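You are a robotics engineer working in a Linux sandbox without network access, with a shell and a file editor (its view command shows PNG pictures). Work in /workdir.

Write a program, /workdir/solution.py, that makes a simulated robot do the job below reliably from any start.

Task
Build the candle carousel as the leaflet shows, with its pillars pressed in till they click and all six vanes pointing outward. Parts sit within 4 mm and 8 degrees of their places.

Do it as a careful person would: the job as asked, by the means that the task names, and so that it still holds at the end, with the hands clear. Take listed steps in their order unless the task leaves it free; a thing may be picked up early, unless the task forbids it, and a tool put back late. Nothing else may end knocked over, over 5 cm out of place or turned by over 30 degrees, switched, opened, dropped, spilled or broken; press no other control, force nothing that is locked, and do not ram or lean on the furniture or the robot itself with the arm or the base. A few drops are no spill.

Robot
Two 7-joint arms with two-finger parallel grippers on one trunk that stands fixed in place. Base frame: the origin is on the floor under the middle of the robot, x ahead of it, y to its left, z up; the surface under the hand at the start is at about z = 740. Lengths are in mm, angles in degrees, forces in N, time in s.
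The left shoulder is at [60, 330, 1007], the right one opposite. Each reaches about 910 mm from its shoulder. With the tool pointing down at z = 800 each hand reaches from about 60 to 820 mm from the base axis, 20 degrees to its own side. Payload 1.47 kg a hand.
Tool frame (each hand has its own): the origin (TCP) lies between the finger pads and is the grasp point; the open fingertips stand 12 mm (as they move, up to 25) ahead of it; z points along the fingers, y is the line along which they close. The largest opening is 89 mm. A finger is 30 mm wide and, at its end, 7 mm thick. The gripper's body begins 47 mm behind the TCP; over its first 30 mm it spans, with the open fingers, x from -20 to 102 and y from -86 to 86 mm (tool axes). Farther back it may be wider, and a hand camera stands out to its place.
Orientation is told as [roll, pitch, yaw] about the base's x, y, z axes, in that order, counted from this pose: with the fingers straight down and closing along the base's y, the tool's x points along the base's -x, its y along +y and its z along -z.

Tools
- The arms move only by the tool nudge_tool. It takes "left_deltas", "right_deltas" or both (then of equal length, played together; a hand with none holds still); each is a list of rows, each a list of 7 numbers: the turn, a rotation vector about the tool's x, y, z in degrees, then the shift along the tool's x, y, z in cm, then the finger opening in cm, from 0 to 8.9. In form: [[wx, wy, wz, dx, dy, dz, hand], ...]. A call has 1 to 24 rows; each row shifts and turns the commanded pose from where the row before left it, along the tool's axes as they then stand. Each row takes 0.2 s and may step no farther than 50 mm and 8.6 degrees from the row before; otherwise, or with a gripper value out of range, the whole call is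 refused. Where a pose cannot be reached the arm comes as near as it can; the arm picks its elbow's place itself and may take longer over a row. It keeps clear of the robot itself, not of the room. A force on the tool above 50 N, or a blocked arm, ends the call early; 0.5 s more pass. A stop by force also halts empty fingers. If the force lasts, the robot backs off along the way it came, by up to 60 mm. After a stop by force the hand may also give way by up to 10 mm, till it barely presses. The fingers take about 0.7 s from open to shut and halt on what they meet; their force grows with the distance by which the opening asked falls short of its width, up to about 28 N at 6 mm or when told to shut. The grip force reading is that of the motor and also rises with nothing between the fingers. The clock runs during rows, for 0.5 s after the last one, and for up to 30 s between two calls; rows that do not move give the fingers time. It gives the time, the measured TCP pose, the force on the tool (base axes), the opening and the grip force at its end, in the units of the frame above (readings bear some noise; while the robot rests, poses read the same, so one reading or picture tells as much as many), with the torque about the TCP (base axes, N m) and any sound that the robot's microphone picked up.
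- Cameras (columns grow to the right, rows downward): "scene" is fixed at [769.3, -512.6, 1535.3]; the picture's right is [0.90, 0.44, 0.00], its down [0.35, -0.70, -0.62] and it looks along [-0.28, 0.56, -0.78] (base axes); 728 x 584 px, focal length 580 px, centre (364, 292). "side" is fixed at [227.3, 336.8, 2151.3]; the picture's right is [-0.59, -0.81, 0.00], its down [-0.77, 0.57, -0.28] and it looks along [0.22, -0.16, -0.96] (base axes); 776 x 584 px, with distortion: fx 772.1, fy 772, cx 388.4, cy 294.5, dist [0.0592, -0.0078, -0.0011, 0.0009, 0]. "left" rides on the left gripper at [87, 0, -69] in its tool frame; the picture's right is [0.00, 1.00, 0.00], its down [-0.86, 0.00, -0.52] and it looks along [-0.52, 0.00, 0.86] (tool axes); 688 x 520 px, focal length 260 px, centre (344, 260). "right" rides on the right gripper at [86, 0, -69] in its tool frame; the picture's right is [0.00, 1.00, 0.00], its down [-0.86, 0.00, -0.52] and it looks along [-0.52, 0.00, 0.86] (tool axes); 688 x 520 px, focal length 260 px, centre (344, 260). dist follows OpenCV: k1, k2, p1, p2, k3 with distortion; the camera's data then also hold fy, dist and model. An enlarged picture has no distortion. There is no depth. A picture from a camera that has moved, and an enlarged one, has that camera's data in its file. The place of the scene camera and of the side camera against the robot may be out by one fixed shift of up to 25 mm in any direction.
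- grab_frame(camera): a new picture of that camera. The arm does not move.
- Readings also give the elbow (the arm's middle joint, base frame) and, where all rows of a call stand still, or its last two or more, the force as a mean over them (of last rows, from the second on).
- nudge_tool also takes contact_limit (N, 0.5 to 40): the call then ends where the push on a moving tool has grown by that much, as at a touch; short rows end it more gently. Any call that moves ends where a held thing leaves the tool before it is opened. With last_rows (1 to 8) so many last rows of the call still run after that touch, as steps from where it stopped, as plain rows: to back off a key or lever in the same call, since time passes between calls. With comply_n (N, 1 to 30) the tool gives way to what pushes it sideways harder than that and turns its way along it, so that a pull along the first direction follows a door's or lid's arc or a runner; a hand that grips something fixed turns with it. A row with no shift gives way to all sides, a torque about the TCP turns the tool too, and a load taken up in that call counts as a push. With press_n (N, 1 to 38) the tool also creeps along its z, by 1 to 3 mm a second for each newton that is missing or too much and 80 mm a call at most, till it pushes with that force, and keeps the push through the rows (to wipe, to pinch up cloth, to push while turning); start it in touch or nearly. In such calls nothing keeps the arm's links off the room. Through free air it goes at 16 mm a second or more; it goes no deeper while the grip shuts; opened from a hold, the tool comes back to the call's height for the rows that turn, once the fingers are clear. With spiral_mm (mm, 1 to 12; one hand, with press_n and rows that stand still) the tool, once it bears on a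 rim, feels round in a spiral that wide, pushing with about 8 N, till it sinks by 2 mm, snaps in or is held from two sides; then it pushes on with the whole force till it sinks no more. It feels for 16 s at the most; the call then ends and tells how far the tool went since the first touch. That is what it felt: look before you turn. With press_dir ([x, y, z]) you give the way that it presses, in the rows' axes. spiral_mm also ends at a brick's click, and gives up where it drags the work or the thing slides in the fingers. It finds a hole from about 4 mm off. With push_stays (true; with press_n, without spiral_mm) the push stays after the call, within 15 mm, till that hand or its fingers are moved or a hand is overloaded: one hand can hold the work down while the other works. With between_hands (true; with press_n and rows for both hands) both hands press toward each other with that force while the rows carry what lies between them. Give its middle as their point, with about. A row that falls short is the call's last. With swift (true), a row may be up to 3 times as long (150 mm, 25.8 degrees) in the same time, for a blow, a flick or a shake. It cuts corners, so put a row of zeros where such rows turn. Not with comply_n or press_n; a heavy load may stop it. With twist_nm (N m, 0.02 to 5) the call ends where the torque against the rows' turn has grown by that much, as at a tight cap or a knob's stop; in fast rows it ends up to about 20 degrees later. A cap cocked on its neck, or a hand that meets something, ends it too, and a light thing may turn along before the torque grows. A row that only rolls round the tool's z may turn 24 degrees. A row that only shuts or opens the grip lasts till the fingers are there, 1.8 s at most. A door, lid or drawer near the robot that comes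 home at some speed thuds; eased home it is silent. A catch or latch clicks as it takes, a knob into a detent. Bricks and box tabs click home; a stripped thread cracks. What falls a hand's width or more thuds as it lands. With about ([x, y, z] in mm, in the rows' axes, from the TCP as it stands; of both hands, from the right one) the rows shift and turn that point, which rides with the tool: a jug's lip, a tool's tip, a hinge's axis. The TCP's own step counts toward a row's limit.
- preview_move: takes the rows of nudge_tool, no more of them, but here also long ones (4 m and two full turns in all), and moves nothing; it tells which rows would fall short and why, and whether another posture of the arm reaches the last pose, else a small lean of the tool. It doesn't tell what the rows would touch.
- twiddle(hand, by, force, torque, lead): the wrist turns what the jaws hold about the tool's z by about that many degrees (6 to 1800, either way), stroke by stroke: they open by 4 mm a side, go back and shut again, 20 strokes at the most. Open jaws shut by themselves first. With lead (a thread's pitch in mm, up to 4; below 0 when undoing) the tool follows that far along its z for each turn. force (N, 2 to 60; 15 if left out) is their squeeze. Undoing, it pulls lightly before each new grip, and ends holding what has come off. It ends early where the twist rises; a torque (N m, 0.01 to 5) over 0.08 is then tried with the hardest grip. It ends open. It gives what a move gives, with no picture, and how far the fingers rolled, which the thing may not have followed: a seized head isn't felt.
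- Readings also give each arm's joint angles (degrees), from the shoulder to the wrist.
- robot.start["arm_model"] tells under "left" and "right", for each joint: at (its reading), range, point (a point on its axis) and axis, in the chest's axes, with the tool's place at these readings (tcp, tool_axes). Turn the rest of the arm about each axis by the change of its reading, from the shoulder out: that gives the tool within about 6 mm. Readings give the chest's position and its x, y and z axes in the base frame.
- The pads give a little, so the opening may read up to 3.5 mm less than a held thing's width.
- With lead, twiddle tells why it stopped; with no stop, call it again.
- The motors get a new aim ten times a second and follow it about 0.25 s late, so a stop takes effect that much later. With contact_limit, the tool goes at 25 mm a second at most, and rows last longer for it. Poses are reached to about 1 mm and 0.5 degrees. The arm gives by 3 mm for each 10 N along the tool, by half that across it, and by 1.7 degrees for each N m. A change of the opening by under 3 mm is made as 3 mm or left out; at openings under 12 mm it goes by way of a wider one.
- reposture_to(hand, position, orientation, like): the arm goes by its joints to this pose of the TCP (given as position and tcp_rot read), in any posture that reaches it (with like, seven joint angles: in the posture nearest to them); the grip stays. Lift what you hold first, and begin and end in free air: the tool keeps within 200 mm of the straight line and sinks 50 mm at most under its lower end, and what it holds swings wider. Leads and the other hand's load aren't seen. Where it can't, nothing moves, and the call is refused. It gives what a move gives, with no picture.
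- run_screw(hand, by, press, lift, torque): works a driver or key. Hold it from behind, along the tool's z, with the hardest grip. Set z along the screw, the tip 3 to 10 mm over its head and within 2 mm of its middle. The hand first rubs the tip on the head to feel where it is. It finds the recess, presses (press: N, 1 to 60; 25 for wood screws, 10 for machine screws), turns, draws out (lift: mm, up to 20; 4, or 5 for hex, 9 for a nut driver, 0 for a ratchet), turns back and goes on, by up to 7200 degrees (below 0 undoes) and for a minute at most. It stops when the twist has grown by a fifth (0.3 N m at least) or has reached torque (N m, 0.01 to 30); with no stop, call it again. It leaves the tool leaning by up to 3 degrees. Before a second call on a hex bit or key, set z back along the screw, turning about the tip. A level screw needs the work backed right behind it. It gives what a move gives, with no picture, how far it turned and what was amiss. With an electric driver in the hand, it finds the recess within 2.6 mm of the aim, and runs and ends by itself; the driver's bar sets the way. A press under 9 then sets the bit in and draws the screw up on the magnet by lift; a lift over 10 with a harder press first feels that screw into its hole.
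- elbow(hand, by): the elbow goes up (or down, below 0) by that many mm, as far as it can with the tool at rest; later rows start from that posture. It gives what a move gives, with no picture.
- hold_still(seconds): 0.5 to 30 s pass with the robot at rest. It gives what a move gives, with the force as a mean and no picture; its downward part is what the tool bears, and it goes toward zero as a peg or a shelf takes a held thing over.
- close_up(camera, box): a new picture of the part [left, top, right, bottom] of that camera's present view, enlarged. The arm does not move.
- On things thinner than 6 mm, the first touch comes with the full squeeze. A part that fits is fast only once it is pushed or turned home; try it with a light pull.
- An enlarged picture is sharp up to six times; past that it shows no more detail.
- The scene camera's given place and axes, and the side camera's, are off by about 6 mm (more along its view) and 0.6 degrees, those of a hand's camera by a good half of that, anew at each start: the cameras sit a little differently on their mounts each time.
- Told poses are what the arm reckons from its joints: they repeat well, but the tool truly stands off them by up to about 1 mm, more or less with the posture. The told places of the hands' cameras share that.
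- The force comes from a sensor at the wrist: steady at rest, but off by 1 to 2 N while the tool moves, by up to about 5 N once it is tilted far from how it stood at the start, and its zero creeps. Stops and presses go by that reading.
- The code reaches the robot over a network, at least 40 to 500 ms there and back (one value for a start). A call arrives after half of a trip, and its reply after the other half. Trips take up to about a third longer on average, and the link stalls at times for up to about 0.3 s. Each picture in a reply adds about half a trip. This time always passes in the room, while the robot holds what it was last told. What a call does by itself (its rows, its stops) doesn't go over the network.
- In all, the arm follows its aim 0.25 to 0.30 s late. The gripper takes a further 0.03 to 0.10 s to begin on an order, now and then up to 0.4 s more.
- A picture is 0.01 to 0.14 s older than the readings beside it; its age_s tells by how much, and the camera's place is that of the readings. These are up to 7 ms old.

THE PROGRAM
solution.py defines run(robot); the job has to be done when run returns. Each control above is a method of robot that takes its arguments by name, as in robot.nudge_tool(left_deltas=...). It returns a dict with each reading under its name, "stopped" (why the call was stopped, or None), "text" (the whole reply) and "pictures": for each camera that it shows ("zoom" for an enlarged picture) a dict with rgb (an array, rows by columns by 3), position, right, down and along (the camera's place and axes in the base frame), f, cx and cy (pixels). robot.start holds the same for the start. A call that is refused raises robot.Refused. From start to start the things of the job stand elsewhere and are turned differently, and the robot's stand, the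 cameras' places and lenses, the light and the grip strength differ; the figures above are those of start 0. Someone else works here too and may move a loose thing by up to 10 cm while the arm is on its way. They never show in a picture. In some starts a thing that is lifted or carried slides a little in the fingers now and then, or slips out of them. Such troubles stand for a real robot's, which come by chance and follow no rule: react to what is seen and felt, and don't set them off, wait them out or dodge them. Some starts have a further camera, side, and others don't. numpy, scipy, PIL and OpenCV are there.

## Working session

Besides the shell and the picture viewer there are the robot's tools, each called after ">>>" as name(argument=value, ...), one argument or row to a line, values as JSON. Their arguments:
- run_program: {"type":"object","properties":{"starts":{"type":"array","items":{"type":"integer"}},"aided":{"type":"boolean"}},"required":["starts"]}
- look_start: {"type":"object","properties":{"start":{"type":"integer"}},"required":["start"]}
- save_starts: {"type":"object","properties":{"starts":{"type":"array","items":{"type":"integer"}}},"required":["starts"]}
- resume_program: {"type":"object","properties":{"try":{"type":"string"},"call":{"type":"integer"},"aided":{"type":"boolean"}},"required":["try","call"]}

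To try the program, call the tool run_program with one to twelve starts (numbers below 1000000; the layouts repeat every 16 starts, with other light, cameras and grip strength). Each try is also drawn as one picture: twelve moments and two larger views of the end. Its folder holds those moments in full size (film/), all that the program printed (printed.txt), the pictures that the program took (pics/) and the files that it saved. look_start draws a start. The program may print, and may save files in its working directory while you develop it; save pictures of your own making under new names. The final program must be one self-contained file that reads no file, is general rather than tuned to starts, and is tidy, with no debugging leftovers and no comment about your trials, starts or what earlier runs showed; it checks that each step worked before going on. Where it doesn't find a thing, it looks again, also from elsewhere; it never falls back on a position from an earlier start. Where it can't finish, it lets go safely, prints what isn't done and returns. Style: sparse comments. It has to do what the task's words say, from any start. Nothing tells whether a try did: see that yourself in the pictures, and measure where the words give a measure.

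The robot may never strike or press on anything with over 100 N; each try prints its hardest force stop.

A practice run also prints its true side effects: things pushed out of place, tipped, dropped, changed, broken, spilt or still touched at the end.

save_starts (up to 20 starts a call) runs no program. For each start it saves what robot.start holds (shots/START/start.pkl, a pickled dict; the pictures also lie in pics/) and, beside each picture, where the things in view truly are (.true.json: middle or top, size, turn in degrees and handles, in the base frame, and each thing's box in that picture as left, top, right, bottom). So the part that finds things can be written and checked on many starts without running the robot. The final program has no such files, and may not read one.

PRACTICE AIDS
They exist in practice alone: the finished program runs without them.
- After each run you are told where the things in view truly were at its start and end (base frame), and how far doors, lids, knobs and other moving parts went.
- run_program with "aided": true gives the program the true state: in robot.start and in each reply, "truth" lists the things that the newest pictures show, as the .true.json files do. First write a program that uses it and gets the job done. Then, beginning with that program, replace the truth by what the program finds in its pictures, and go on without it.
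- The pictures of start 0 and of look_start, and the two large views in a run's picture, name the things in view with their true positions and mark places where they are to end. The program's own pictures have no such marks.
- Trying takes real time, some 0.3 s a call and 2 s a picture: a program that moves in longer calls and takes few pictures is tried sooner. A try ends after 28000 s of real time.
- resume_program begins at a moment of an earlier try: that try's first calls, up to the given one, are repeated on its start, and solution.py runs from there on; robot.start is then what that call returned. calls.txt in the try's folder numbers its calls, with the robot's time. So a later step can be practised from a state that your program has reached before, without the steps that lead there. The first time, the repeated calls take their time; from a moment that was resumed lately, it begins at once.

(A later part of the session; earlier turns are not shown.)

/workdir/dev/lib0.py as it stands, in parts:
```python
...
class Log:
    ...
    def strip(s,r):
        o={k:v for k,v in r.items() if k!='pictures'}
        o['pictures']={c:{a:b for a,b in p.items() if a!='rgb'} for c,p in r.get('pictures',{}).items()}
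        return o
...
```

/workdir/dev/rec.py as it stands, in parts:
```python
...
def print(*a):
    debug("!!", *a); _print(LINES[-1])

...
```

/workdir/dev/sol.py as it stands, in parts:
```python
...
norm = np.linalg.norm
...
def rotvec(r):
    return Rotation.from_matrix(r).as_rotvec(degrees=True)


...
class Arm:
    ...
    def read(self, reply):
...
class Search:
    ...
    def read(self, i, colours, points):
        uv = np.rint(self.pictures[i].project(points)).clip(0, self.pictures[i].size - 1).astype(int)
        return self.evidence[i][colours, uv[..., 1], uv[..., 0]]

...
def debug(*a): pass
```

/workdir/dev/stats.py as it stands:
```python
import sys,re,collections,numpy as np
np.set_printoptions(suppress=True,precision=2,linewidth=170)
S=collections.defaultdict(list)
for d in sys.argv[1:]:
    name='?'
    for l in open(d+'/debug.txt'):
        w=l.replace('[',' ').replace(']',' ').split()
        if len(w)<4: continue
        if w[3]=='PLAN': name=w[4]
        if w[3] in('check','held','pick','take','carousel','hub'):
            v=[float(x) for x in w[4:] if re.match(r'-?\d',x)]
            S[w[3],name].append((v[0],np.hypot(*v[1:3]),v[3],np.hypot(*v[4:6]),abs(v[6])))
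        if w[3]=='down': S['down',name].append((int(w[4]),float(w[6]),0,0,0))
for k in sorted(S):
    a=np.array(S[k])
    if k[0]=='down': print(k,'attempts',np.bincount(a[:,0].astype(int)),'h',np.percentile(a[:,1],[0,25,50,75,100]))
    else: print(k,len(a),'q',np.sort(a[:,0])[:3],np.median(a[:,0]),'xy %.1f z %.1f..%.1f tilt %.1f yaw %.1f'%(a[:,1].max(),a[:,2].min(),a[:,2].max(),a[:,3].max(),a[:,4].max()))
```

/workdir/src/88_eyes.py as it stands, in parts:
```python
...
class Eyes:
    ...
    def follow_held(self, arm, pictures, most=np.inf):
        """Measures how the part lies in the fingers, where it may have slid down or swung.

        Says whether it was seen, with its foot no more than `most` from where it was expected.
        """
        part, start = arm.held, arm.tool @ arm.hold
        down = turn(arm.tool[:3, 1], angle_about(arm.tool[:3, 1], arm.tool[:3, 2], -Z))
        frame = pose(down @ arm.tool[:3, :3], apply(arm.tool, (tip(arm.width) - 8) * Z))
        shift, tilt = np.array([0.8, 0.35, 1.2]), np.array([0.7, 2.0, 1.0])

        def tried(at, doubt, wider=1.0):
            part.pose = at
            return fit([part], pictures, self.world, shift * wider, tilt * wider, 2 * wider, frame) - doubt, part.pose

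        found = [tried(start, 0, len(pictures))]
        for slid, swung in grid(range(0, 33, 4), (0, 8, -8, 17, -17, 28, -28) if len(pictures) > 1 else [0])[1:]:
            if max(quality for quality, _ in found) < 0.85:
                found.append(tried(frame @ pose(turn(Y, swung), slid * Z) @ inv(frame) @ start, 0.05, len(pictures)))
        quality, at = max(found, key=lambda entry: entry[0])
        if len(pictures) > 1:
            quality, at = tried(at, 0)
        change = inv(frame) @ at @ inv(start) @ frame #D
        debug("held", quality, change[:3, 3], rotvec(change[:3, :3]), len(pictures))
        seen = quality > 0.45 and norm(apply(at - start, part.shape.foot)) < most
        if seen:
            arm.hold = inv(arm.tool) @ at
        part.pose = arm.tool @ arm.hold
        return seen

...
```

```bash
cd /workdir; for d in runs/019*; do echo $d; grep " rotor turntable" $d/debug.txt | awk '{printf "%s:%s/%s ", $3,$6,$NF}'; echo; grep " turntable 1 " $d/debug.txt | sed 's/.*\[//; s/\]//' | awk '{a=$3<0?-$3:$3; t=sqrt($1*$1+$2*$2); if(a>4||t>1.8) printf "(%.1f,%s) ", t,$3}'; echo; done; python3 dev/stats.py runs/019*
```

```text
runs/019_start20
p21:0.65/1 p24:0.71/1 p26:0.62/1 p28:0.59/7 p29:0.64/5 p30:0.68/1 p32:0.63/1 p34:0.70/1 p36:0.54/7 p38:0.66/1 p40:0.60/7 p41:0.53/7 p42:0.56/7 p44:0.75/1 p45:0.74/1 p46:0.74/1 p48:0.71/1 p49:0.69/1 p50:0.66/1 p51:0.69/1 p52:0.79/1 p53:0.67/1 p54:0.71/1 p57:0.69/1 p59:0.73/1 
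(2.3,-0.5) 
runs/019_start21
p21:0.75/1 p23:0.65/1 p25:0.70/1 p27:0.66/3 p29:0.66/1 p31:0.67/5 p32:0.63/5 p33:0.71/1 p35:0.71/1 p36:0.72/1 p37:0.69/1 p39:0.57/7 p40:0.59/7 p41:0.54/7 p43:0.72/1 p44:0.67/1 p45:0.68/1 p47:0.66/1 p48:0.65/1 p49:0.66/1 p50:0.61/1 p51:0.68/1 p52:0.69/1 p53:0.49/7 p56:0.73/1 p58:0.79/1 
(2.3,0.7) (2.2,-0.7) (2.1,-0.4) 
runs/019_start23
p21:0.76/1 p25:0.73/1 p26:0.70/1 p27:0.79/1 p29:0.77/1 p30:0.78/1 p31:0.63/1 p33:0.63/1 p34:0.64/1 p35:0.74/1 p37:0.79/1 p39:0.75/1 p41:0.47/7 p42:0.32/7 p43:0.33/7 p45:0.75/1 p46:0.74/1 p47:0.73/1 p49:0.53/7 p50:0.52/7 p51:0.53/7 p52:0.59/7 p53:0.66/1 p54:0.67/1 p55:0.68/1 p58:0.77/1 p60:0.80/1 

runs/019_start24
p21:0.64/1 p23:0.56/7 p24:0.52/7 p25:0.68/1 p30:0.55/7 p32:0.61/4 p34:0.56/7 p35:0.59/7 p36:0.63/1 p38:0.56/7 p40:0.67/1 p42:0.76/1 p43:0.72/1 p44:0.71/1 p46:0.74/1 p47:0.69/1 p48:0.69/1 p50:0.73/1 p51:0.68/1 p52:0.64/1 p53:0.65/1 p54:0.73/1 p55:0.72/1 p56:0.70/1 p59:0.67/1 p61:0.75/1 
(2.4,1.3) (2.3,-0.1) (2.5,0.3) 
runs/019_start25
p21:0.68/1 p24:0.72/1 p26:0.73/1 p28:0.60/1 p30:0.62/4 p32:0.63/1 p33:0.67/6 p34:0.76/1 p36:0.70/1 p38:0.68/1 p40:0.69/1 p41:0.70/1 p42:0.68/1 p44:0.71/1 p45:0.73/1 p46:0.67/1 p48:0.75/1 p49:0.70/1 p50:0.71/1 p51:0.60/1 p52:0.68/1 p53:0.68/1 p54:0.74/1 p57:0.70/1 p59:0.72/1 
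(2.2,-0.1) 
runs/019_start26
p21:0.69/1 p23:0.71/1 p24:0.68/1 p25:0.63/4 p27:0.70/3 p28:0.68/3 p29:0.68/1 p31:0.64/2 p32:0.67/2 p33:0.71/1 p35:0.67/1 p37:0.70/1 p39:0.65/1 p40:0.66/1 p41:0.64/1 p43:0.65/1 p44:0.69/1 p45:0.67/1 p47:0.68/1 p48:0.60/7 p49:0.63/1 p50:0.64/1 p51:0.66/1 p52:0.66/1 p53:0.44/7 p56:0.72/1 p58:0.77/1 
(2.0,0.5) (2.2,0.7) (2.1,-0.1) (1.9,0.8) 
('carousel', 'candle') 72 q [0.8 0.8 0.8] 0.85 xy 1.9 z -1.1..0.2 tilt 0.4 yaw 0.3
('carousel', 'hub') 12 q [0.72 0.72 0.74] 0.78 xy 0.8 z -0.9..-0.2 tilt 0.2 yaw 0.2
('carousel', 'pillar') 97 q [0.73 0.75 0.76] 0.83 xy 1.6 z -1.1..1.5 tilt 0.4 yaw 0.3
('carousel', 'toadstool') 47 q [0.57 0.6  0.6 ] 0.69 xy 1.3 z -0.7..0.6 tilt 0.2 yaw 0.2
('carousel', 'top') 12 q [0.73 0.74 0.74] 0.795 xy 0.9 z -1.0..0.3 tilt 0.3 yaw 0.2
('carousel', 'turntable') 17 q [0.72 0.73 0.75] 0.84 xy 0.9 z -0.3..0.4 tilt 0.1 yaw 0.1
('carousel', 'vane') 93 q [0.51 0.52 0.56] 0.75 xy 1.3 z -1.4..0.6 tilt 0.4 yaw 1.0
('check', 'candle') 24 q [0.83 0.84 0.87] 0.91 xy 0.3 z -0.7..0.7 tilt 0.5 yaw 0.3
('check', 'hub') 6 q [0.68 0.69 0.71] 0.71 xy 0.1 z -0.2..0.1 tilt 0.2 yaw 0.3
('check', 'pillar') 66 q [0.67 0.67 0.69] 0.83 xy 0.6 z -2.0..0.9 tilt 2.6 yaw 0.5
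('check', 'toadstool') 18 q [0.71 0.72 0.73] 0.805 xy 0.7 z -2.2..1.1 tilt 2.7 yaw 0.2
('check', 'top') 6 q [0.74 0.76 0.81] 0.8200000000000001 xy 0.4 z -1.0..0.1 tilt 0.6 yaw 0.2
('check', 'turntable') 6 q [0.72 0.73 0.74] 0.755 xy 0.4 z -1.8..-0.8 tilt 0.9 yaw 0.3
('check', 'vane') 88 q [0.15 0.15 0.26] 0.84 xy 1.8 z -3.3..1.9 tilt 4.6 yaw 2.0
('down', 'candle') attempts [24] h [-1.75  0.08  4.02 12.51 13.81]
('down', 'hub') attempts [6] h [-0.01  0.15  0.19  0.4   0.87]
('down', 'pillar') attempts [24] h [-0.26  0.23  0.69  0.98  9.3 ]
('down', 'toadstool') attempts [18  3  1] h [-4.54 -2.65 -1.71  2.59  4.98]
('down', 'top') attempts [6] h [-0.82 -0.8  -0.7   0.02  8.06]
('down', 'turntable') attempts [6] h [-3.54 -3.31 -2.74 -2.43 -1.57]
('down', 'vane') attempts [36  1  1] h [-3.7  -1.53 -0.66 -0.09  8.99]
('held', 'candle') 48 q [0.66 0.66 0.68] 0.8 xy 0.6 z -0.5..0.7 tilt 1.7 yaw 0.1
('held', 'hub') 6 q [0.55 0.63 0.66] 0.665 xy 0.4 z -0.2..2.0 tilt 1.1 yaw 1.6
('held', 'pillar') 43 q [0.71 0.72 0.73] 0.79 xy 0.8 z -0.7..0.6 tilt 0.7 yaw 0.3
('held', 'toadstool') 30 q [0.6  0.71 0.72] 0.78 xy 0.8 z -1.1..1.6 tilt 1.4 yaw 0.5
('held', 'top') 6 q [0.68 0.74 0.85] 0.85 xy 0.7 z -0.2..0.4 tilt 0.5 yaw 0.4
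('held', 'turntable') 11 q [0.66 0.68 0.72] 0.76 xy 1.2 z -1.3..0.9 tilt 0.4 yaw 0.7
('held', 'vane') 52 q [0.71 0.71 0.73] 0.81 xy 1.6 z -2.0..4.1 tilt 4.6 yaw 1.6
('hub', 'hub') 6 q [1. 1. 1.] 1.0 xy 0.5 z -0.1..0.1 tilt 0.5 yaw 0.8
('hub', 'vane') 93 q [1. 1. 1.] 1.0 xy 1.3 z -0.3..0.6 tilt 4.5 yaw 2.1
('pick', 'candle') 24 q [0.86 0.88 0.88] 0.94 xy 1.6 z -0.3..0.1 tilt 1.9 yaw 0.5
('pick', 'hub') 6 q [0.66 0.7  0.72] 0.72 xy 0.7 z -0.1..0.1 tilt 0.5 yaw 1.8
('pick', 'pillar') 24 q [0.83 0.83 0.84] 0.895 xy 1.5 z -0.1..0.1 tilt 0.7 yaw 0.8
('pick', 'toadstool') 21 q [0.04 0.72 0.74] 0.8 xy 2.1 z -0.5..0.0 tilt 1.8 yaw 1.5
('pick', 'top') 6 q [0.79 0.84 0.85] 0.855 xy 1.0 z -0.5..0.1 tilt 0.4 yaw 0.5
('pick', 'turntable') 6 q [0.73 0.76 0.77] 0.785 xy 0.6 z -0.2..-0.1 tilt 0.6 yaw 0.6
('pick', 'vane') 36 q [0.74 0.74 0.77] 0.87 xy 2.5 z -0.7..0.7 tilt 2.7 yaw 1.0
('take', 'toadstool') 1 q [0.87] 0.87 xy 1.8 z -0.1..-0.1 tilt 1.3 yaw 0.9
('take', 'vane') 2 q [0.79 0.83] 0.81 xy 2.7 z -0.4..-0.0 tilt 1.6 yaw 0.7
```

```bash
cd /workdir; for d in runs/019*; do awk -v d=$d '$4=="check" && $5<0.62 {print d, $0}' $d/debug.txt; done | cut -c1-120; cd dev; python3 rv.py 19 23 42 42p
```

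```text
runs/019_start24 1215.5 c682 p110 check 0.26 [-0.7  0.9  1.2] [ 2.6  2.  -0.1]
runs/019_start26 1212.2 c617 p101 check 0.15 [-0.   0.1  0.1] [-0.4 -0.  -0.1]
runs/019_start26 1222.5 c626 p103 check 0.15 [-0.  0. -0.] [-0.2 -0.5  0.1]
```

View /workdir/v/a.png

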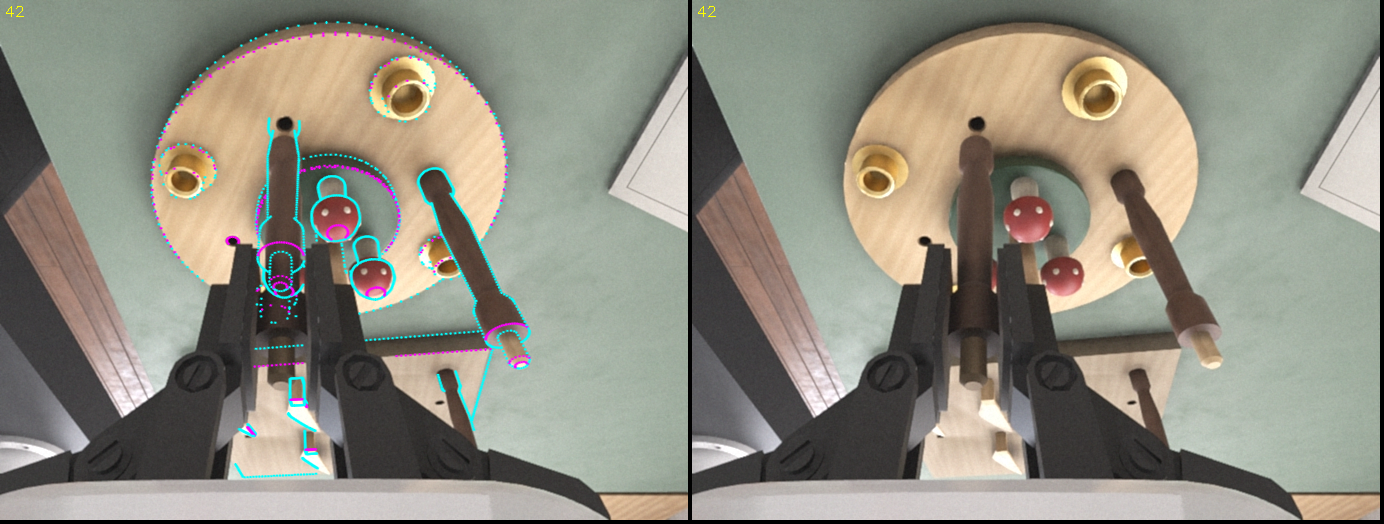

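```bash
cd /workdir; cp -r src src_020
```

```text
(no output)
```

>>> run_program(
  starts=[26,16,27,28,29,30],
)

```text
start 26: the program ran to its end; ended at 1241 s after 634 calls; force stops 0; side effects: none; picture: runs/020_start26/film.png
truly, at the start (base frame, mm): carousel base middle [524.0, 11.0, 758.0], turned -99.0 degrees; green turntable middle [577.0, 236.0, 823.0], turned -97.0 degrees; red toadstool middle [405.0, 440.0, 772.0], turned -97.0 degrees; red toadstool middle [363.0, 424.0, 763.0], turned -106.0 degrees; red toadstool middle [317.0, 267.0, 763.0], turned -52.0 degrees; carousel top plate middle [574.0, 382.0, 777.0], turned -97.0 degrees; red fan hub middle [445.0, 219.0, 774.0], turned -94.0 degrees; fan vane middle [336.0, -151.0, 755.0], turned -53.0 degrees; fan vane middle [449.0, -415.0, 755.0], turned 110.0 degrees; fan vane middle [431.0, -204.0, 763.0], turned -92.0 degrees; fan vane middle [428.0, -319.0, 763.0], turned -92.0 degrees; fan vane middle [336.0, -290.0, 755.0], turned 13.0 degrees; fan vane middle [498.0, -321.0, 763.0], turned -92.0 degrees; thin red candle middle [465.0, 433.0, 779.0], turned -97.0 degrees; thin red candle middle [458.0, 376.0, 779.0], turned -97.0 degrees; thin red candle middle [381.0, 274.0, 779.0], turned -97.0 degrees
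truly, at the end (base frame, mm): carousel base middle [524.0, 11.0, 758.0], turned -99.0 degrees; green turntable middle [524.0, 11.0, 827.0], turned -115.0 degrees; red toadstool middle [522.0, 39.0, 787.0], turned 71.0 degrees; red toadstool middle [501.0, -5.0, 787.0], turned 17.0 degrees; red toadstool middle [549.0, -1.0, 787.0], turned -14.0 degrees; carousel top plate middle [524.0, 12.0, 876.0], turned -9.0 degrees; red fan hub middle [524.0, 11.0, 913.0], turned 11.0 degrees; fan vane middle [461.0, -1.0, 912.0], turned -169.0 degrees; fan vane middle [566.0, -38.0, 912.0], turned -49.0 degrees; fan vane middle [587.0, 22.0, 912.0], turned 11.0 degrees; fan vane middle [503.0, -50.0, 912.0], turned -109.0 degrees; fan vane middle [545.0, 71.0, 912.0], turned 71.0 degrees; fan vane middle [482.0, 59.0, 912.0], turned 131.0 degrees; thin red candle middle [510.0, -76.0, 797.0], turned -85.0 degrees; thin red candle middle [611.0, -3.0, 797.0], turned 159.0 degrees; thin red candle middle [437.0, 25.0, 797.0], turned 72.0 degrees
1241.3 c634 p105 !! The carousel is built.
cpu 165 pics 106 mem 450

start 16: the program ran to its end; ended at 1265 s after 662 calls; force stops 0; side effects: none; picture: runs/020_start16/film.png
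truly, at the start (base frame, mm): carousel base middle [589.0, 113.0, 758.0], turned -99.0 degrees; green turntable middle [744.0, 315.0, 816.0], turned -178.0 degrees; red toadstool middle [421.0, 543.0, 763.0], turned 126.0 degrees; red toadstool middle [487.0, 565.0, 763.0], turned -70.0 degrees; red toadstool middle [406.0, 297.0, 750.0], turned 54.0 degrees; carousel top plate middle [635.0, 482.0, 777.0], turned -90.0 degrees; red fan hub middle [442.0, 455.0, 774.0], turned 128.0 degrees; fan vane middle [468.0, -103.0, 763.0], turned -87.0 degrees; fan vane middle [447.0, -232.0, 755.0], turned -51.0 degrees; fan vane middle [538.0, -100.0, 763.0], turned -87.0 degrees; fan vane middle [544.0, -214.0, 763.0], turned -87.0 degrees; fan vane middle [608.0, -96.0, 763.0], turned -87.0 degrees; fan vane middle [615.0, -285.0, 755.0], turned 61.0 degrees; thin red candle middle [520.0, 520.0, 779.0], turned -90.0 degrees; thin red candle middle [520.0, 462.0, 779.0], turned -90.0 degrees; thin red candle middle [456.0, 352.0, 779.0], turned -90.0 degrees
truly, at the end (base frame, mm): carousel base middle [589.0, 113.0, 758.0], turned -100.0 degrees; green turntable middle [589.0, 113.0, 827.0], turned 67.0 degrees; red toadstool middle [611.0, 130.0, 787.0], turned 75.0 degrees; red toadstool middle [592.0, 85.0, 787.0], turned 80.0 degrees; red toadstool middle [563.0, 124.0, 787.0], turned 173.0 degrees; carousel top plate middle [589.0, 112.0, 876.0], turned 80.0 degrees; red fan hub middle [589.0, 113.0, 913.0], turned 99.0 degrees; fan vane middle [538.0, 73.0, 912.0], turned -141.0 degrees; fan vane middle [598.0, 49.0, 912.0], turned -81.0 degrees; fan vane middle [638.0, 153.0, 912.0], turned 39.0 degrees; fan vane middle [578.0, 176.0, 912.0], turned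 99.0 degrees; fan vane middle [529.0, 136.0, 912.0], turned 159.0 degrees; fan vane middle [648.0, 90.0, 912.0], turned -21.0 degrees; thin red candle middle [604.0, 200.0, 797.0], turned -48.0 degrees; thin red candle middle [574.0, 26.0, 797.0], turned 163.0 degrees; thin red candle middle [502.0, 128.0, 797.0], turned 24.0 degrees
1265.3 c662 p107 !! The carousel is built.
cpu 191 pics 108 mem 439

start 27: the program ran to its end; ended at 1467 s after 734 calls; force stops 0; side effects: none; picture: runs/020_start27/film.png
truly, at the start (base frame, mm): carousel base middle [556.0, 105.0, 758.0], turned -92.0 degrees; green turntable middle [638.0, 355.0, 823.0], turned -81.0 degrees; red toadstool middle [416.0, 503.0, 772.0], turned -81.0 degrees; red toadstool middle [367.0, 438.0, 763.0], turned -120.0 degrees; red toadstool middle [435.0, 388.0, 772.0], turned -81.0 degrees; carousel top plate middle [595.0, 494.0, 777.0], turned -81.0 degrees; red fan hub middle [521.0, 346.0, 774.0], turned -81.0 degrees; fan vane middle [393.0, -37.0, 752.0], turned 7.0 degrees; fan vane middle [379.0, -236.0, 755.0], turned -57.0 degrees; fan vane middle [483.0, -131.0, 763.0], turned -94.0 degrees; fan vane middle [475.0, -246.0, 763.0], turned -94.0 degrees; fan vane middle [553.0, -136.0, 763.0], turned -94.0 degrees; fan vane middle [544.0, -251.0, 763.0], turned -94.0 degrees; thin red candle middle [476.0, 513.0, 779.0], turned -81.0 degrees; thin red candle middle [485.0, 455.0, 779.0], turned -81.0 degrees; thin red candle middle [440.0, 337.0, 779.0], turned -81.0 degrees
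truly, at the end (base frame, mm): carousel base middle [556.0, 105.0, 758.0], turned -92.0 degrees; green turntable middle [556.0, 106.0, 827.0], turned 105.0 degrees; red toadstool middle [575.0, 86.0, 787.0], turned -125.0 degrees; red toadstool middle [529.0, 98.0, 787.0], turned 129.0 degrees; red toadstool middle [564.0, 133.0, 787.0], turned -127.0 degrees; carousel top plate middle [556.0, 105.0, 876.0], turned 88.0 degrees; red fan hub middle [556.0, 106.0, 913.0], turned 127.0 degrees; fan vane middle [492.0, 98.0, 912.0], turned -173.0 degrees; fan vane middle [517.0, 157.0, 912.0], turned 127.0 degrees; fan vane middle [581.0, 165.0, 912.0], turned 67.0 degrees; fan vane middle [595.0, 55.0, 912.0], turned -53.0 degrees; fan vane middle [531.0, 47.0, 912.0], turned -113.0 degrees; fan vane middle [620.0, 114.0, 912.0], turned 7.0 degrees; thin red candle middle [552.0, 17.0, 797.0], turned 91.0 degrees; thin red candle middle [643.0, 101.0, 797.0], turned -25.0 degrees; thin red candle middle [467.0, 109.0, 797.0], turned 169.0 degrees
 219.1 c114 p22 !! Setback: the toadstool is no longer where it was
1466.5 c734 p116 !! The carousel is built.
cpu 239 pics 117 mem 454

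start 28: the program ran to its end; ended at 1606 s after 720 calls; force stops 0; side effects: none; picture: runs/020_start28/film.png
truly, at the start (base frame, mm): carousel base middle [572.0, 120.0, 758.0], turned -103.0 degrees; green turntable middle [616.0, 350.0, 823.0], turned -88.0 degrees; red toadstool middle [489.0, 584.0, 750.0], turned 160.0 degrees; red toadstool middle [384.0, 615.0, 763.0], turned 41.0 degrees; red toadstool middle [377.0, 419.0, 763.0], turned 123.0 degrees; carousel top plate middle [589.0, 493.0, 777.0], turned -88.0 degrees; red fan hub middle [498.0, 355.0, 774.0], turned -88.0 degrees; fan vane middle [384.0, -157.0, 763.0], turned -81.0 degrees; fan vane middle [402.0, -270.0, 763.0], turned -81.0 degrees; fan vane middle [519.0, -51.0, 752.0], turned -15.0 degrees; fan vane middle [471.0, -259.0, 763.0], turned -81.0 degrees; fan vane middle [522.0, -135.0, 763.0], turned -81.0 degrees; fan vane middle [604.0, -347.0, 752.0], turned 158.0 degrees; thin red candle middle [473.0, 526.0, 779.0], turned -88.0 degrees; thin red candle middle [475.0, 468.0, 779.0], turned -88.0 degrees; thin red candle middle [416.0, 356.0, 779.0], turned -88.0 degrees
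truly, at the end (base frame, mm): carousel base middle [572.0, 120.0, 758.0], turned -103.0 degrees; green turntable middle [572.0, 120.0, 827.0], turned -80.0 degrees; red toadstool middle [563.0, 93.0, 787.0], turned 82.0 degrees; red toadstool middle [554.0, 141.0, 787.0], turned 158.0 degrees; red toadstool middle [600.0, 124.0, 787.0], turned -169.0 degrees; carousel top plate middle [571.0, 120.0, 876.0], turned -103.0 degrees; red fan hub middle [572.0, 120.0, 913.0], turned 41.0 degrees; fan vane middle [584.0, 57.0, 912.0], turned -79.0 degrees; fan vane middle [523.0, 78.0, 912.0], turned -139.0 degrees; fan vane middle [511.0, 141.0, 912.0], turned 161.0 degrees; fan vane middle [560.0, 183.0, 912.0], turned 101.0 degrees; fan vane middle [621.0, 162.0, 912.0], turned 41.0 degrees; fan vane middle [633.0, 98.0, 912.0], turned -19.0 degrees; thin red candle middle [658.0, 100.0, 797.0], turned -145.0 degrees; thin red candle middle [553.0, 34.0, 797.0], turned -153.0 degrees; thin red candle middle [486.0, 140.0, 797.0], turned 86.0 degrees
 256.2 c122 p22 !! Setback: the toadstool has to be grasped in another way
1605.4 c720 p112 !! The carousel is built.
cpu 156 pics 113 mem 445

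start 29: the program ran to its end; ended at 1461 s after 646 calls; force stops 0; side effects: none; picture: runs/020_start29/film.png
truly, at the start (base frame, mm): carousel base middle [650.0, 99.0, 758.0], turned -91.0 degrees; green turntable middle [716.0, 324.0, 823.0], turned -90.0 degrees; red toadstool middle [541.0, 569.0, 763.0], turned -104.0 degrees; red toadstool middle [522.0, 449.0, 772.0], turned -90.0 degrees; red toadstool middle [467.0, 534.0, 763.0], turned -139.0 degrees; carousel top plate middle [697.0, 468.0, 777.0], turned -90.0 degrees; red fan hub middle [598.0, 304.0, 774.0], turned -23.0 degrees; fan vane middle [487.0, -69.0, 755.0], turned 21.0 degrees; fan vane middle [527.0, -286.0, 755.0], turned 75.0 degrees; fan vane middle [647.0, -323.0, 752.0], turned 152.0 degrees; fan vane middle [594.0, -215.0, 763.0], turned -88.0 degrees; fan vane middle [660.0, -97.0, 763.0], turned -88.0 degrees; fan vane middle [664.0, -212.0, 763.0], turned -88.0 degrees; thin red candle middle [583.0, 507.0, 779.0], turned -90.0 degrees; thin red candle middle [582.0, 449.0, 779.0], turned -90.0 degrees; thin red candle middle [517.0, 339.0, 779.0], turned -90.0 degrees
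truly, at the end (base frame, mm): carousel base middle [650.0, 99.0, 758.0], turned -91.0 degrees; green turntable middle [650.0, 99.0, 827.0], turned -23.0 degrees; red toadstool middle [622.0, 95.0, 787.0], turned -24.0 degrees; red toadstool middle [661.0, 124.0, 787.0], turned 0.0 degrees; red toadstool middle [666.0, 76.0, 787.0], turned 47.0 degrees; carousel top plate middle [651.0, 98.0, 876.0], turned 179.0 degrees; red fan hub middle [650.0, 98.0, 913.0], turned 100.0 degrees; fan vane middle [639.0, 162.0, 912.0], turned 100.0 degrees; fan vane middle [660.0, 35.0, 912.0], turned -80.0 degrees; fan vane middle [710.0, 76.0, 912.0], turned -20.0 degrees; fan vane middle [600.0, 57.0, 912.0], turned -140.0 degrees; fan vane middle [590.0, 121.0, 912.0], turned 160.0 degrees; fan vane middle [699.0, 139.0, 912.0], turned 40.0 degrees; thin red candle middle [651.0, 187.0, 797.0], turned 108.0 degrees; thin red candle middle [562.0, 100.0, 797.0], turned 75.0 degrees; thin red candle middle [738.0, 97.0, 797.0], turned -168.0 degrees
1460.4 c646 p105 !! The carousel is built.
cpu 186 pics 106 mem 458

start 30: the program ran to its end; ended at 1127 s after 626 calls; force stops 0; side effects: none; picture: runs/020_start30/film.png
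truly, at the start (base frame, mm): carousel base middle [570.0, 144.0, 758.0], turned -81.0 degrees; green turntable middle [632.0, 365.0, 823.0], turned -93.0 degrees; red toadstool middle [402.0, 482.0, 763.0], turned 179.0 degrees; red toadstool middle [413.0, 679.0, 750.0], turned -162.0 degrees; red toadstool middle [509.0, 619.0, 763.0], turned -11.0 degrees; carousel top plate middle [618.0, 510.0, 777.0], turned -93.0 degrees; red fan hub middle [515.0, 381.0, 774.0], turned -93.0 degrees; fan vane middle [375.0, -106.0, 752.0], turned 57.0 degrees; fan vane middle [405.0, -210.0, 763.0], turned -102.0 degrees; fan vane middle [497.0, -112.0, 763.0], turned -102.0 degrees; fan vane middle [474.0, -224.0, 763.0], turned -102.0 degrees; fan vane middle [566.0, -126.0, 763.0], turned -102.0 degrees; fan vane middle [542.0, -239.0, 763.0], turned -102.0 degrees; thin red candle middle [505.0, 553.0, 779.0], turned -93.0 degrees; thin red candle middle [503.0, 495.0, 779.0], turned -93.0 degrees; thin red candle middle [434.0, 389.0, 779.0], turned -93.0 degrees
truly, at the end (base frame, mm): carousel base middle [571.0, 144.0, 758.0], turned -81.0 degrees; green turntable middle [571.0, 144.0, 827.0], turned -46.0 degrees; red toadstool middle [577.0, 117.0, 787.0], turned -13.0 degrees; red toadstool middle [591.0, 164.0, 787.0], turned 114.0 degrees; red toadstool middle [544.0, 152.0, 787.0], turned -155.0 degrees; carousel top plate middle [571.0, 144.0, 876.0], turned -171.0 degrees; red fan hub middle [571.0, 144.0, 913.0], turned -125.0 degrees; fan vane middle [507.0, 150.0, 912.0], turned 175.0 degrees; fan vane middle [635.0, 138.0, 912.0], turned -5.0 degrees; fan vane middle [533.0, 92.0, 912.0], turned -125.0 degrees; fan vane middle [597.0, 86.0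, 912.0], turned -65.0 degrees; fan vane middle [544.0, 202.0, 912.0], turned 115.0 degrees; fan vane middle [607.0, 197.0, 912.0], turned 55.0 degrees; thin red candle middle [558.0, 231.0, 797.0], turned -91.0 degrees; thin red candle middle [658.0, 157.0, 797.0], turned -72.0 degrees; thin red candle middle [584.0, 57.0, 797.0], turned 109.0 degrees
1127.2 c626 p105 !! The carousel is built.
cpu 159 pics 106 mem 432
```

```bash
cd /workdir; cat > dev/near.py <<'EOF'
"""near misses in job runs"""
import sys,numpy as np
for d in sys.argv[1:]:
    name='?'; print('==',d)
    for l in open(d+'/debug.txt'):
        w=l.replace('[',' ').replace(']',' ').split()
        if len(w)<4: continue
        k=w[3]; f=lambda i: float(w[i]); show=False
        if k=='PLAN': name=w[4]
        if k=='held': show=f(4)<0.58 or np.linalg.norm([f(5),f(6),f(7)])>2.3 or abs(f(9))>4
        if k=='down': show=int(w[4])>0 or f(6)>18 and name!='top'
        if k=='check': show=f(4)<0.55 or f(7)>2.3 or np.hypot(f(5),f(6))>2.3 or np.hypot(f(8),f(9))>5
        if k=='carousel': show=f(4)<0.5 or np.hypot(f(5),f(6))>2.5
        if k in('hub','turntable'): show=abs(f(10))>5
        if k in('pick','take'): show=float([x for x in w[4:] if x[0].isdigit()][0])<0.62
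        if k=='close': show=w[4]=='True' or f(5)>2.2
        if k=='press': show=f(4)>30
        if k in('!!','STOP','short','unwind') or k=='heard' and w[4]!='snap': show=True
        if show: print(' ',name,l.strip()[:120])
EOF
python3 dev/near.py runs/020*; rm -rf keep/019_start2[0135]
```

```text
== runs/020_start16
  turntable 189.0 c106 p20 short right [   7.  -26.  -40.  114.  -13.   80. -110.] [ 363. -599. 1108.    0.   -8. -100.] [ 360. -600
  candle 836.3 c441 p73 held 0.59 [-0.7 -0.3  2.7] [ 0.  -1.4  0. ] 1
  candle 859.7 c451 p74 held 0.81 [-1.3 -0.8  2. ] [-0.7 -0.   0.1] 2
  hub 900.6 c473 p78 held 0.49 [-0.3 -0.2 12.5] [-0.2  0.7  1.3] 1
  hub 913.5 c479 p79 held 0.65 [-1.1 -0.4 14. ] [-0.3  0.5  2.8] 2
  vane 945.5 c491 p80 short right [   2.   18.    1.  118.   -6.   38. -144.] [ 592. -312.  835.   -3.   -5.  -29.] [ 590. -309
  vane 962.0 c502 p82 held 0.84 [-0.1  0.4  2.6] [-0.8 -0.6  0.3] 1
  vane 1039.8 c540 p87 held 0.78 [ 1.7 -0.5 -1.6] [ 0.1 -3.3  0.3] 2
  vane 1142.1 c593 p95 down 1 True 5.64 [-0.5  0.9 -1.9] [0. 1. 0.] [-1.2  0.5 -5. ]
  vane 1265.3 c662 p107 !! The carousel is built.
== runs/020_start26
  toadstool 223.4 c115 p21 short right [ 30.  40.  40. 100. -25.  38. -14.] [316. 247. 830.  15.   2. -87.] [319. 248. 834.  15.   2
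  toadstool 263.4 c138 p24 down 1 True -2.13 [0.2 0.2 0.8] [0. 0. 0.] [ -0.3   0.4 -10.8]
  pillar 505.4 c262 p44 down 1 True -0.09 [-0.1 -0.7  0.7] [-0.5  0.5  0. ] [ -0.2   1.2 -12.1]
  vane 960.7 c495 p84 held 0.75 [-0.8 -0.4 -2.2] [0.5 0.9 0. ] 1
  vane 980.4 c506 p86 carousel 0.49 [ 0.4  0.6 -0.3] [-0.   0.1 -0.1]
  vane 1144.1 c584 p97 held 0.78 [ 0.4  0.2 -2.6] [ 0.1  0.3 -0.4] 2
  vane 1197.9 c611 p101 held 0.56 [ 0.2  0.3 -1.1] [1.1 0.2 0.2] 2
  vane 1241.3 c634 p105 !! The carousel is built.
== runs/020_start27
  toadstool 219.1 c114 p22 pick toadstool 0.39 [-0.2 -0.6  0. ] [0.8 0.4 2.2]
  toadstool 219.1 c114 p22 !! Setback: the toadstool is no longer where it was
  toadstool 264.2 c136 p26 held 0.53 [-0.   0.4 -0. ] [ 0.  -0.   0.4] 1
  toadstool 350.4 c180 p34 held 0.41 [ 0.8 -0.1  8.1] [-0.   3.  -0.1] 1
  toadstool 367.2 c188 p35 held 0.73 [ 0.8  0.4 -0.4] [ 2.7 13.2 -0.8] 2
  pillar 412.3 c209 p39 held 0.52 [-0.   0.4 -0. ] [-0.3 -0.   0.1] 1
  pillar 447.5 c225 p40 down 1 True 2.42 [ 0.1 -0.5  0.6] [-0.5  0.5  0. ] [ 0.1  0.3 -9.6]
  pillar 458.7 c230 p40 down 2 True 2.32 [ 0.1 -0.4  0.6] [-1.  0.  0.] [-0.1 -0.7 -9.7]
  candle 804.5 c409 p67 held 0.56 [-0.3  0.5 -0.4] [ 0.4 -0.6  0.1] 1
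  candle 823.3 c420 p68 down 1 True 8.46 [ 1.5  0.2 -0.6] [-1.  0.  0.] [-0.5  0.6 -7.5]
  hub 996.4 c504 p83 held 0.52 [-0.2  0.5 -0.2] [-0.6  0.5  0.5] 1
  vane 1084.2 c545 p88 held 0.42 [0.2 0.6 1. ] [ 0.  -0.4  1. ] 1
  vane 1102.1 c553 p89 held 0.56 [-0.5  0.7  0. ] [-2.3 -3.   1.8] 2
  vane 1120.7 c563 p90 down 1 True 13.47 [-0.3 -0.3  1. ] [-2.  0.  0.] [-1.7 -0.2  2.8]
  vane 1125.7 c567 p90 down 2 True 12.67 [-0.1 -0.3  1.1] [-3.5  1.   0. ] [-3.7  0.3  2. ]
  vane 1145.7 c578 p92 held 0.80 [-3.9  0.4  5. ] [ 2.4  3.8 -0.1] 2
  vane 1168.2 c586 p92 down 1 True -1.27 [ 0.1 -0.1  0.8] [0.5 0.5 0. ] [  0.3   0.6 -12. ]
  vane 1202.8 c603 p95 held 0.56 [-0.3  0.1 -0.6] [-0.2  0.3  0.3] 1
  vane 1263.3 c633 p100 held 0.82 [-0.8  0.2  2.3] [-0.2  0.1 -0.2] 1
  vane 1313.5 c659 p104 held 0.52 [-0.2 -0.4 -1. ] [ 0.3  0.9 -0.3] 2
  vane 1466.5 c734 p116 !! The carousel is built.
== runs/020_start28
  toadstool 256.2 c122 p22 !! Setback: the toadstool has to be grasped in another way
  pillar 559.5 c249 p40 short right [  -5.  -22.  -32.  114.   -7.   79. -115.] [ 362. -602. 1107.    0.   -8. -100.] [ 360. -600
  pillar 618.2 c276 p43 down 1 True 0.37 [-0.3  0.   0.7] [0. 0. 0.] [  0.4  -0.  -11.6]
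  candle 1033.7 c466 p73 down 1 True 0.24 [-0.3  0.   0. ] [-0.5  0.   0. ] [ -0.1   0.4 -15.8]
  vane 1259.9 c561 p86 down 1 True 0.35 [-0.7  0.7  1.4] [-0.5 -1.   0. ] [  0.2  -1.7 -10.4]
  vane 1351.9 c598 p91 short left [ 50.  46.  14.  74. -29.  58. -97.] [ 449. -228.  837.    2.  -15.    9.] [ 448. -229.  842.
  vane 1492.1 c665 p102 held 0.78 [ 0.7  0.  -3.2] [1.2 0.2 0.1] 2
  vane 1579.0 c708 p110 check 0.23 [-0.   0.  -0.1] [-0.3 -0.2 -0. ]
  vane 1605.4 c720 p112 !! The carousel is built.
== runs/020_start29
  vane 1132.4 c508 p85 carousel 0.48 [ 0.   0.4 -0.4] [-0.   0.  -0.2]
  vane 1340.0 c590 p97 held 0.88 [ 0.6 -0.9 -2.5] [ 0.2  0.6 -0.2] 2
  vane 1460.4 c646 p105 !! The carousel is built.
== runs/020_start30
  vane 869.1 c485 p82 carousel 0.49 [-0.6 -1.6 -0.6] [ 0.   0.  -0.6]
  vane 1127.2 c626 p105 !! The carousel is built.
```

```bash
cd /workdir; awk '$1>1060 && $1<1175 || $1>400 && $1<500' runs/020_start27/debug.txt | grep -v "rotor\| turntable 1" | cut -c1-130; cat >> dev/rv.py <<'EOF'
EOF
python3 - <<'EOF'
s=open('/workdir/src/88_eyes.py').read()
a='''        debug("held", quality, change[:3, 3], rotvec(change[:3, :3]), len(pictures))
'''
b='''        part.pose = at #D
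'''+a
if b not in s: open('/workdir/src/88_eyes.py','w').write(s.replace(a,b))
EOF
cd dev; python3 rv.py 20 27 88b 89b 39b 95b
```

```text
 402.3 c203 p38 close False 1.08
 403.5 c204 p38 width 15.60 [ 0.4 -0.2  0.3]
 405.6 c205 p38 seating left 0.69
 412.3 c209 p39 carousel 0.77 [ 0.1 -0.3 -0.2] [0. 0. 0.]
 412.3 c209 p39 held 0.52 [-0.   0.4 -0. ] [-0.3 -0.   0.1] 1
 428.4 c217 p40 held 0.80 [ 0.9  1.2 -1.4] [ 0.4 -0.1  0.3] 2
 440.3 c221 p40 down 0 True 11.22 [ 0.  -0.3 -0.1] [0. 0. 0.] [ 0.4 -0.1 -0.8]
 447.5 c225 p40 down 1 True 2.42 [ 0.1 -0.5  0.6] [-0.5  0.5  0. ] [ 0.1  0.3 -9.6]
 450.5 c226 p40 on 2.34 [ 0.4 -0.9  0.5]
 458.7 c230 p40 down 2 True 2.32 [ 0.1 -0.4  0.6] [-1.  0.  0.] [-0.1 -0.7 -9.7]
 461.9 c231 p40 on 2.23 [ 0.9 -0.7  0.8]
 466.0 c235 p41 carousel 0.75 [ 0.1 -0.5 -0.1] [0.  0.1 0.1]
 466.0 c235 p41 held 0.77 [-0.4 -0.  -0.5] [-0.7  0.4  0.1] 1
 481.4 c243 p42 held 0.84 [-0.5  0.1  0.9] [ 0.  0. -0.] 2
 492.8 c246 p42 down 0 True 1.89 [-0.1 -0.4  0.6] [0. 0. 0.] [  0.9   0.5 -10.1]
 497.1 c250 p43 carousel 0.76 [-0.4  0.1 -0.3] [ 0.2  0.1 -0.1]
 497.1 c250 p43 check 0.80 [-0.1  0.2  0.3] [-0.  -0.4 -0.1]
 497.1 c250 p43 PLAN pillar right 1.31 16.00 [ 617. -228.  863.   -0.   -0.  -49.] False
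1060.7 c533 p87 close False 0.84
1062.6 c534 p87 width 13.20 [ 1.6  1.1 -1.4]
1068.8 c537 p87 seating left 1.58
1084.2 c545 p88 carousel 0.78 [-0.1 -1.  -0.4] [-0.4  0.1 -0.1]
1084.2 c545 p88 hub 1 [-0.6 -0.3  0.1] [-0.6  1.5  0.9]
1084.2 c545 p88 held 0.42 [0.2 0.6 1. ] [ 0.  -0.4  1. ] 1
1102.1 c553 p89 held 0.56 [-0.5  0.7  0. ] [-2.3 -3.   1.8] 2
1110.0 c556 p90 carousel 0.78 [ 0.4  0.5 -0.6] [-0.4  0.1 -0. ]
1110.0 c556 p90 hub 1 [-0.2 -0.2  0. ] [-0.4  0.1 -0.1]
1110.0 c556 p90 held 0.60 [-0.   0.2 -0.8] [-0.   0.1  0.1] 1
1115.7 c559 p90 down 0 True 13.97 [-0.3 -0.2  1.5] [0. 0. 0.] [ 0.9 -0.7  3.3]
1120.7 c563 p90 down 1 True 13.47 [-0.3 -0.3  1. ] [-2.  0.  0.] [-1.7 -0.2  2.8]
1125.7 c567 p90 down 2 True 12.67 [-0.1 -0.3  1.1] [-3.5  1.   0. ] [-3.7  0.3  2. ]
1129.1 c571 p91 carousel 0.77 [ 0.1 -0.1 -0.6] [-0.5  0.1  0. ]
1129.1 c571 p91 hub 1 [-0.2 -0.5  0.1] [-0.5 -0.1  0.1]
1129.1 c571 p91 held 0.62 [-0.2 -0.1  0.4] [ 0.2 -0.7  0. ] 1
1145.7 c578 p92 held 0.80 [-3.9  0.4  5. ] [ 2.4  3.8 -0.1] 2
1156.5 c581 p92 down 0 True 7.66 [-0.1 -0.1  0.9] [0. 0. 0.] [ 0.3 -0.3 -3. ]
1160.0 c582 p92 on 6.79 [-0.6  0.   2.8]
1168.2 c586 p92 down 1 True -1.27 [ 0.1 -0.1  0.8] [0.5 0.5 0. ] [  0.3   0.6 -12. ]
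1173.2 c590 p93 carousel 0.76 [-0.5 -0.1 -0.2] [-0.3  0.2  0.1]
1173.2 c590 p93 hub 1 [-0.6 -0.   0. ] [ 1.   2.8 -1.6]
1173.2 c590 p93 check 0.75 [ 0.2  0.2 -3.2] [-0.2  1.8  0.8]
1173.2 c590 p93 PLAN vane left 6.36 12.00 [ 368. -205.  791.    1.    1. -146.] False
```

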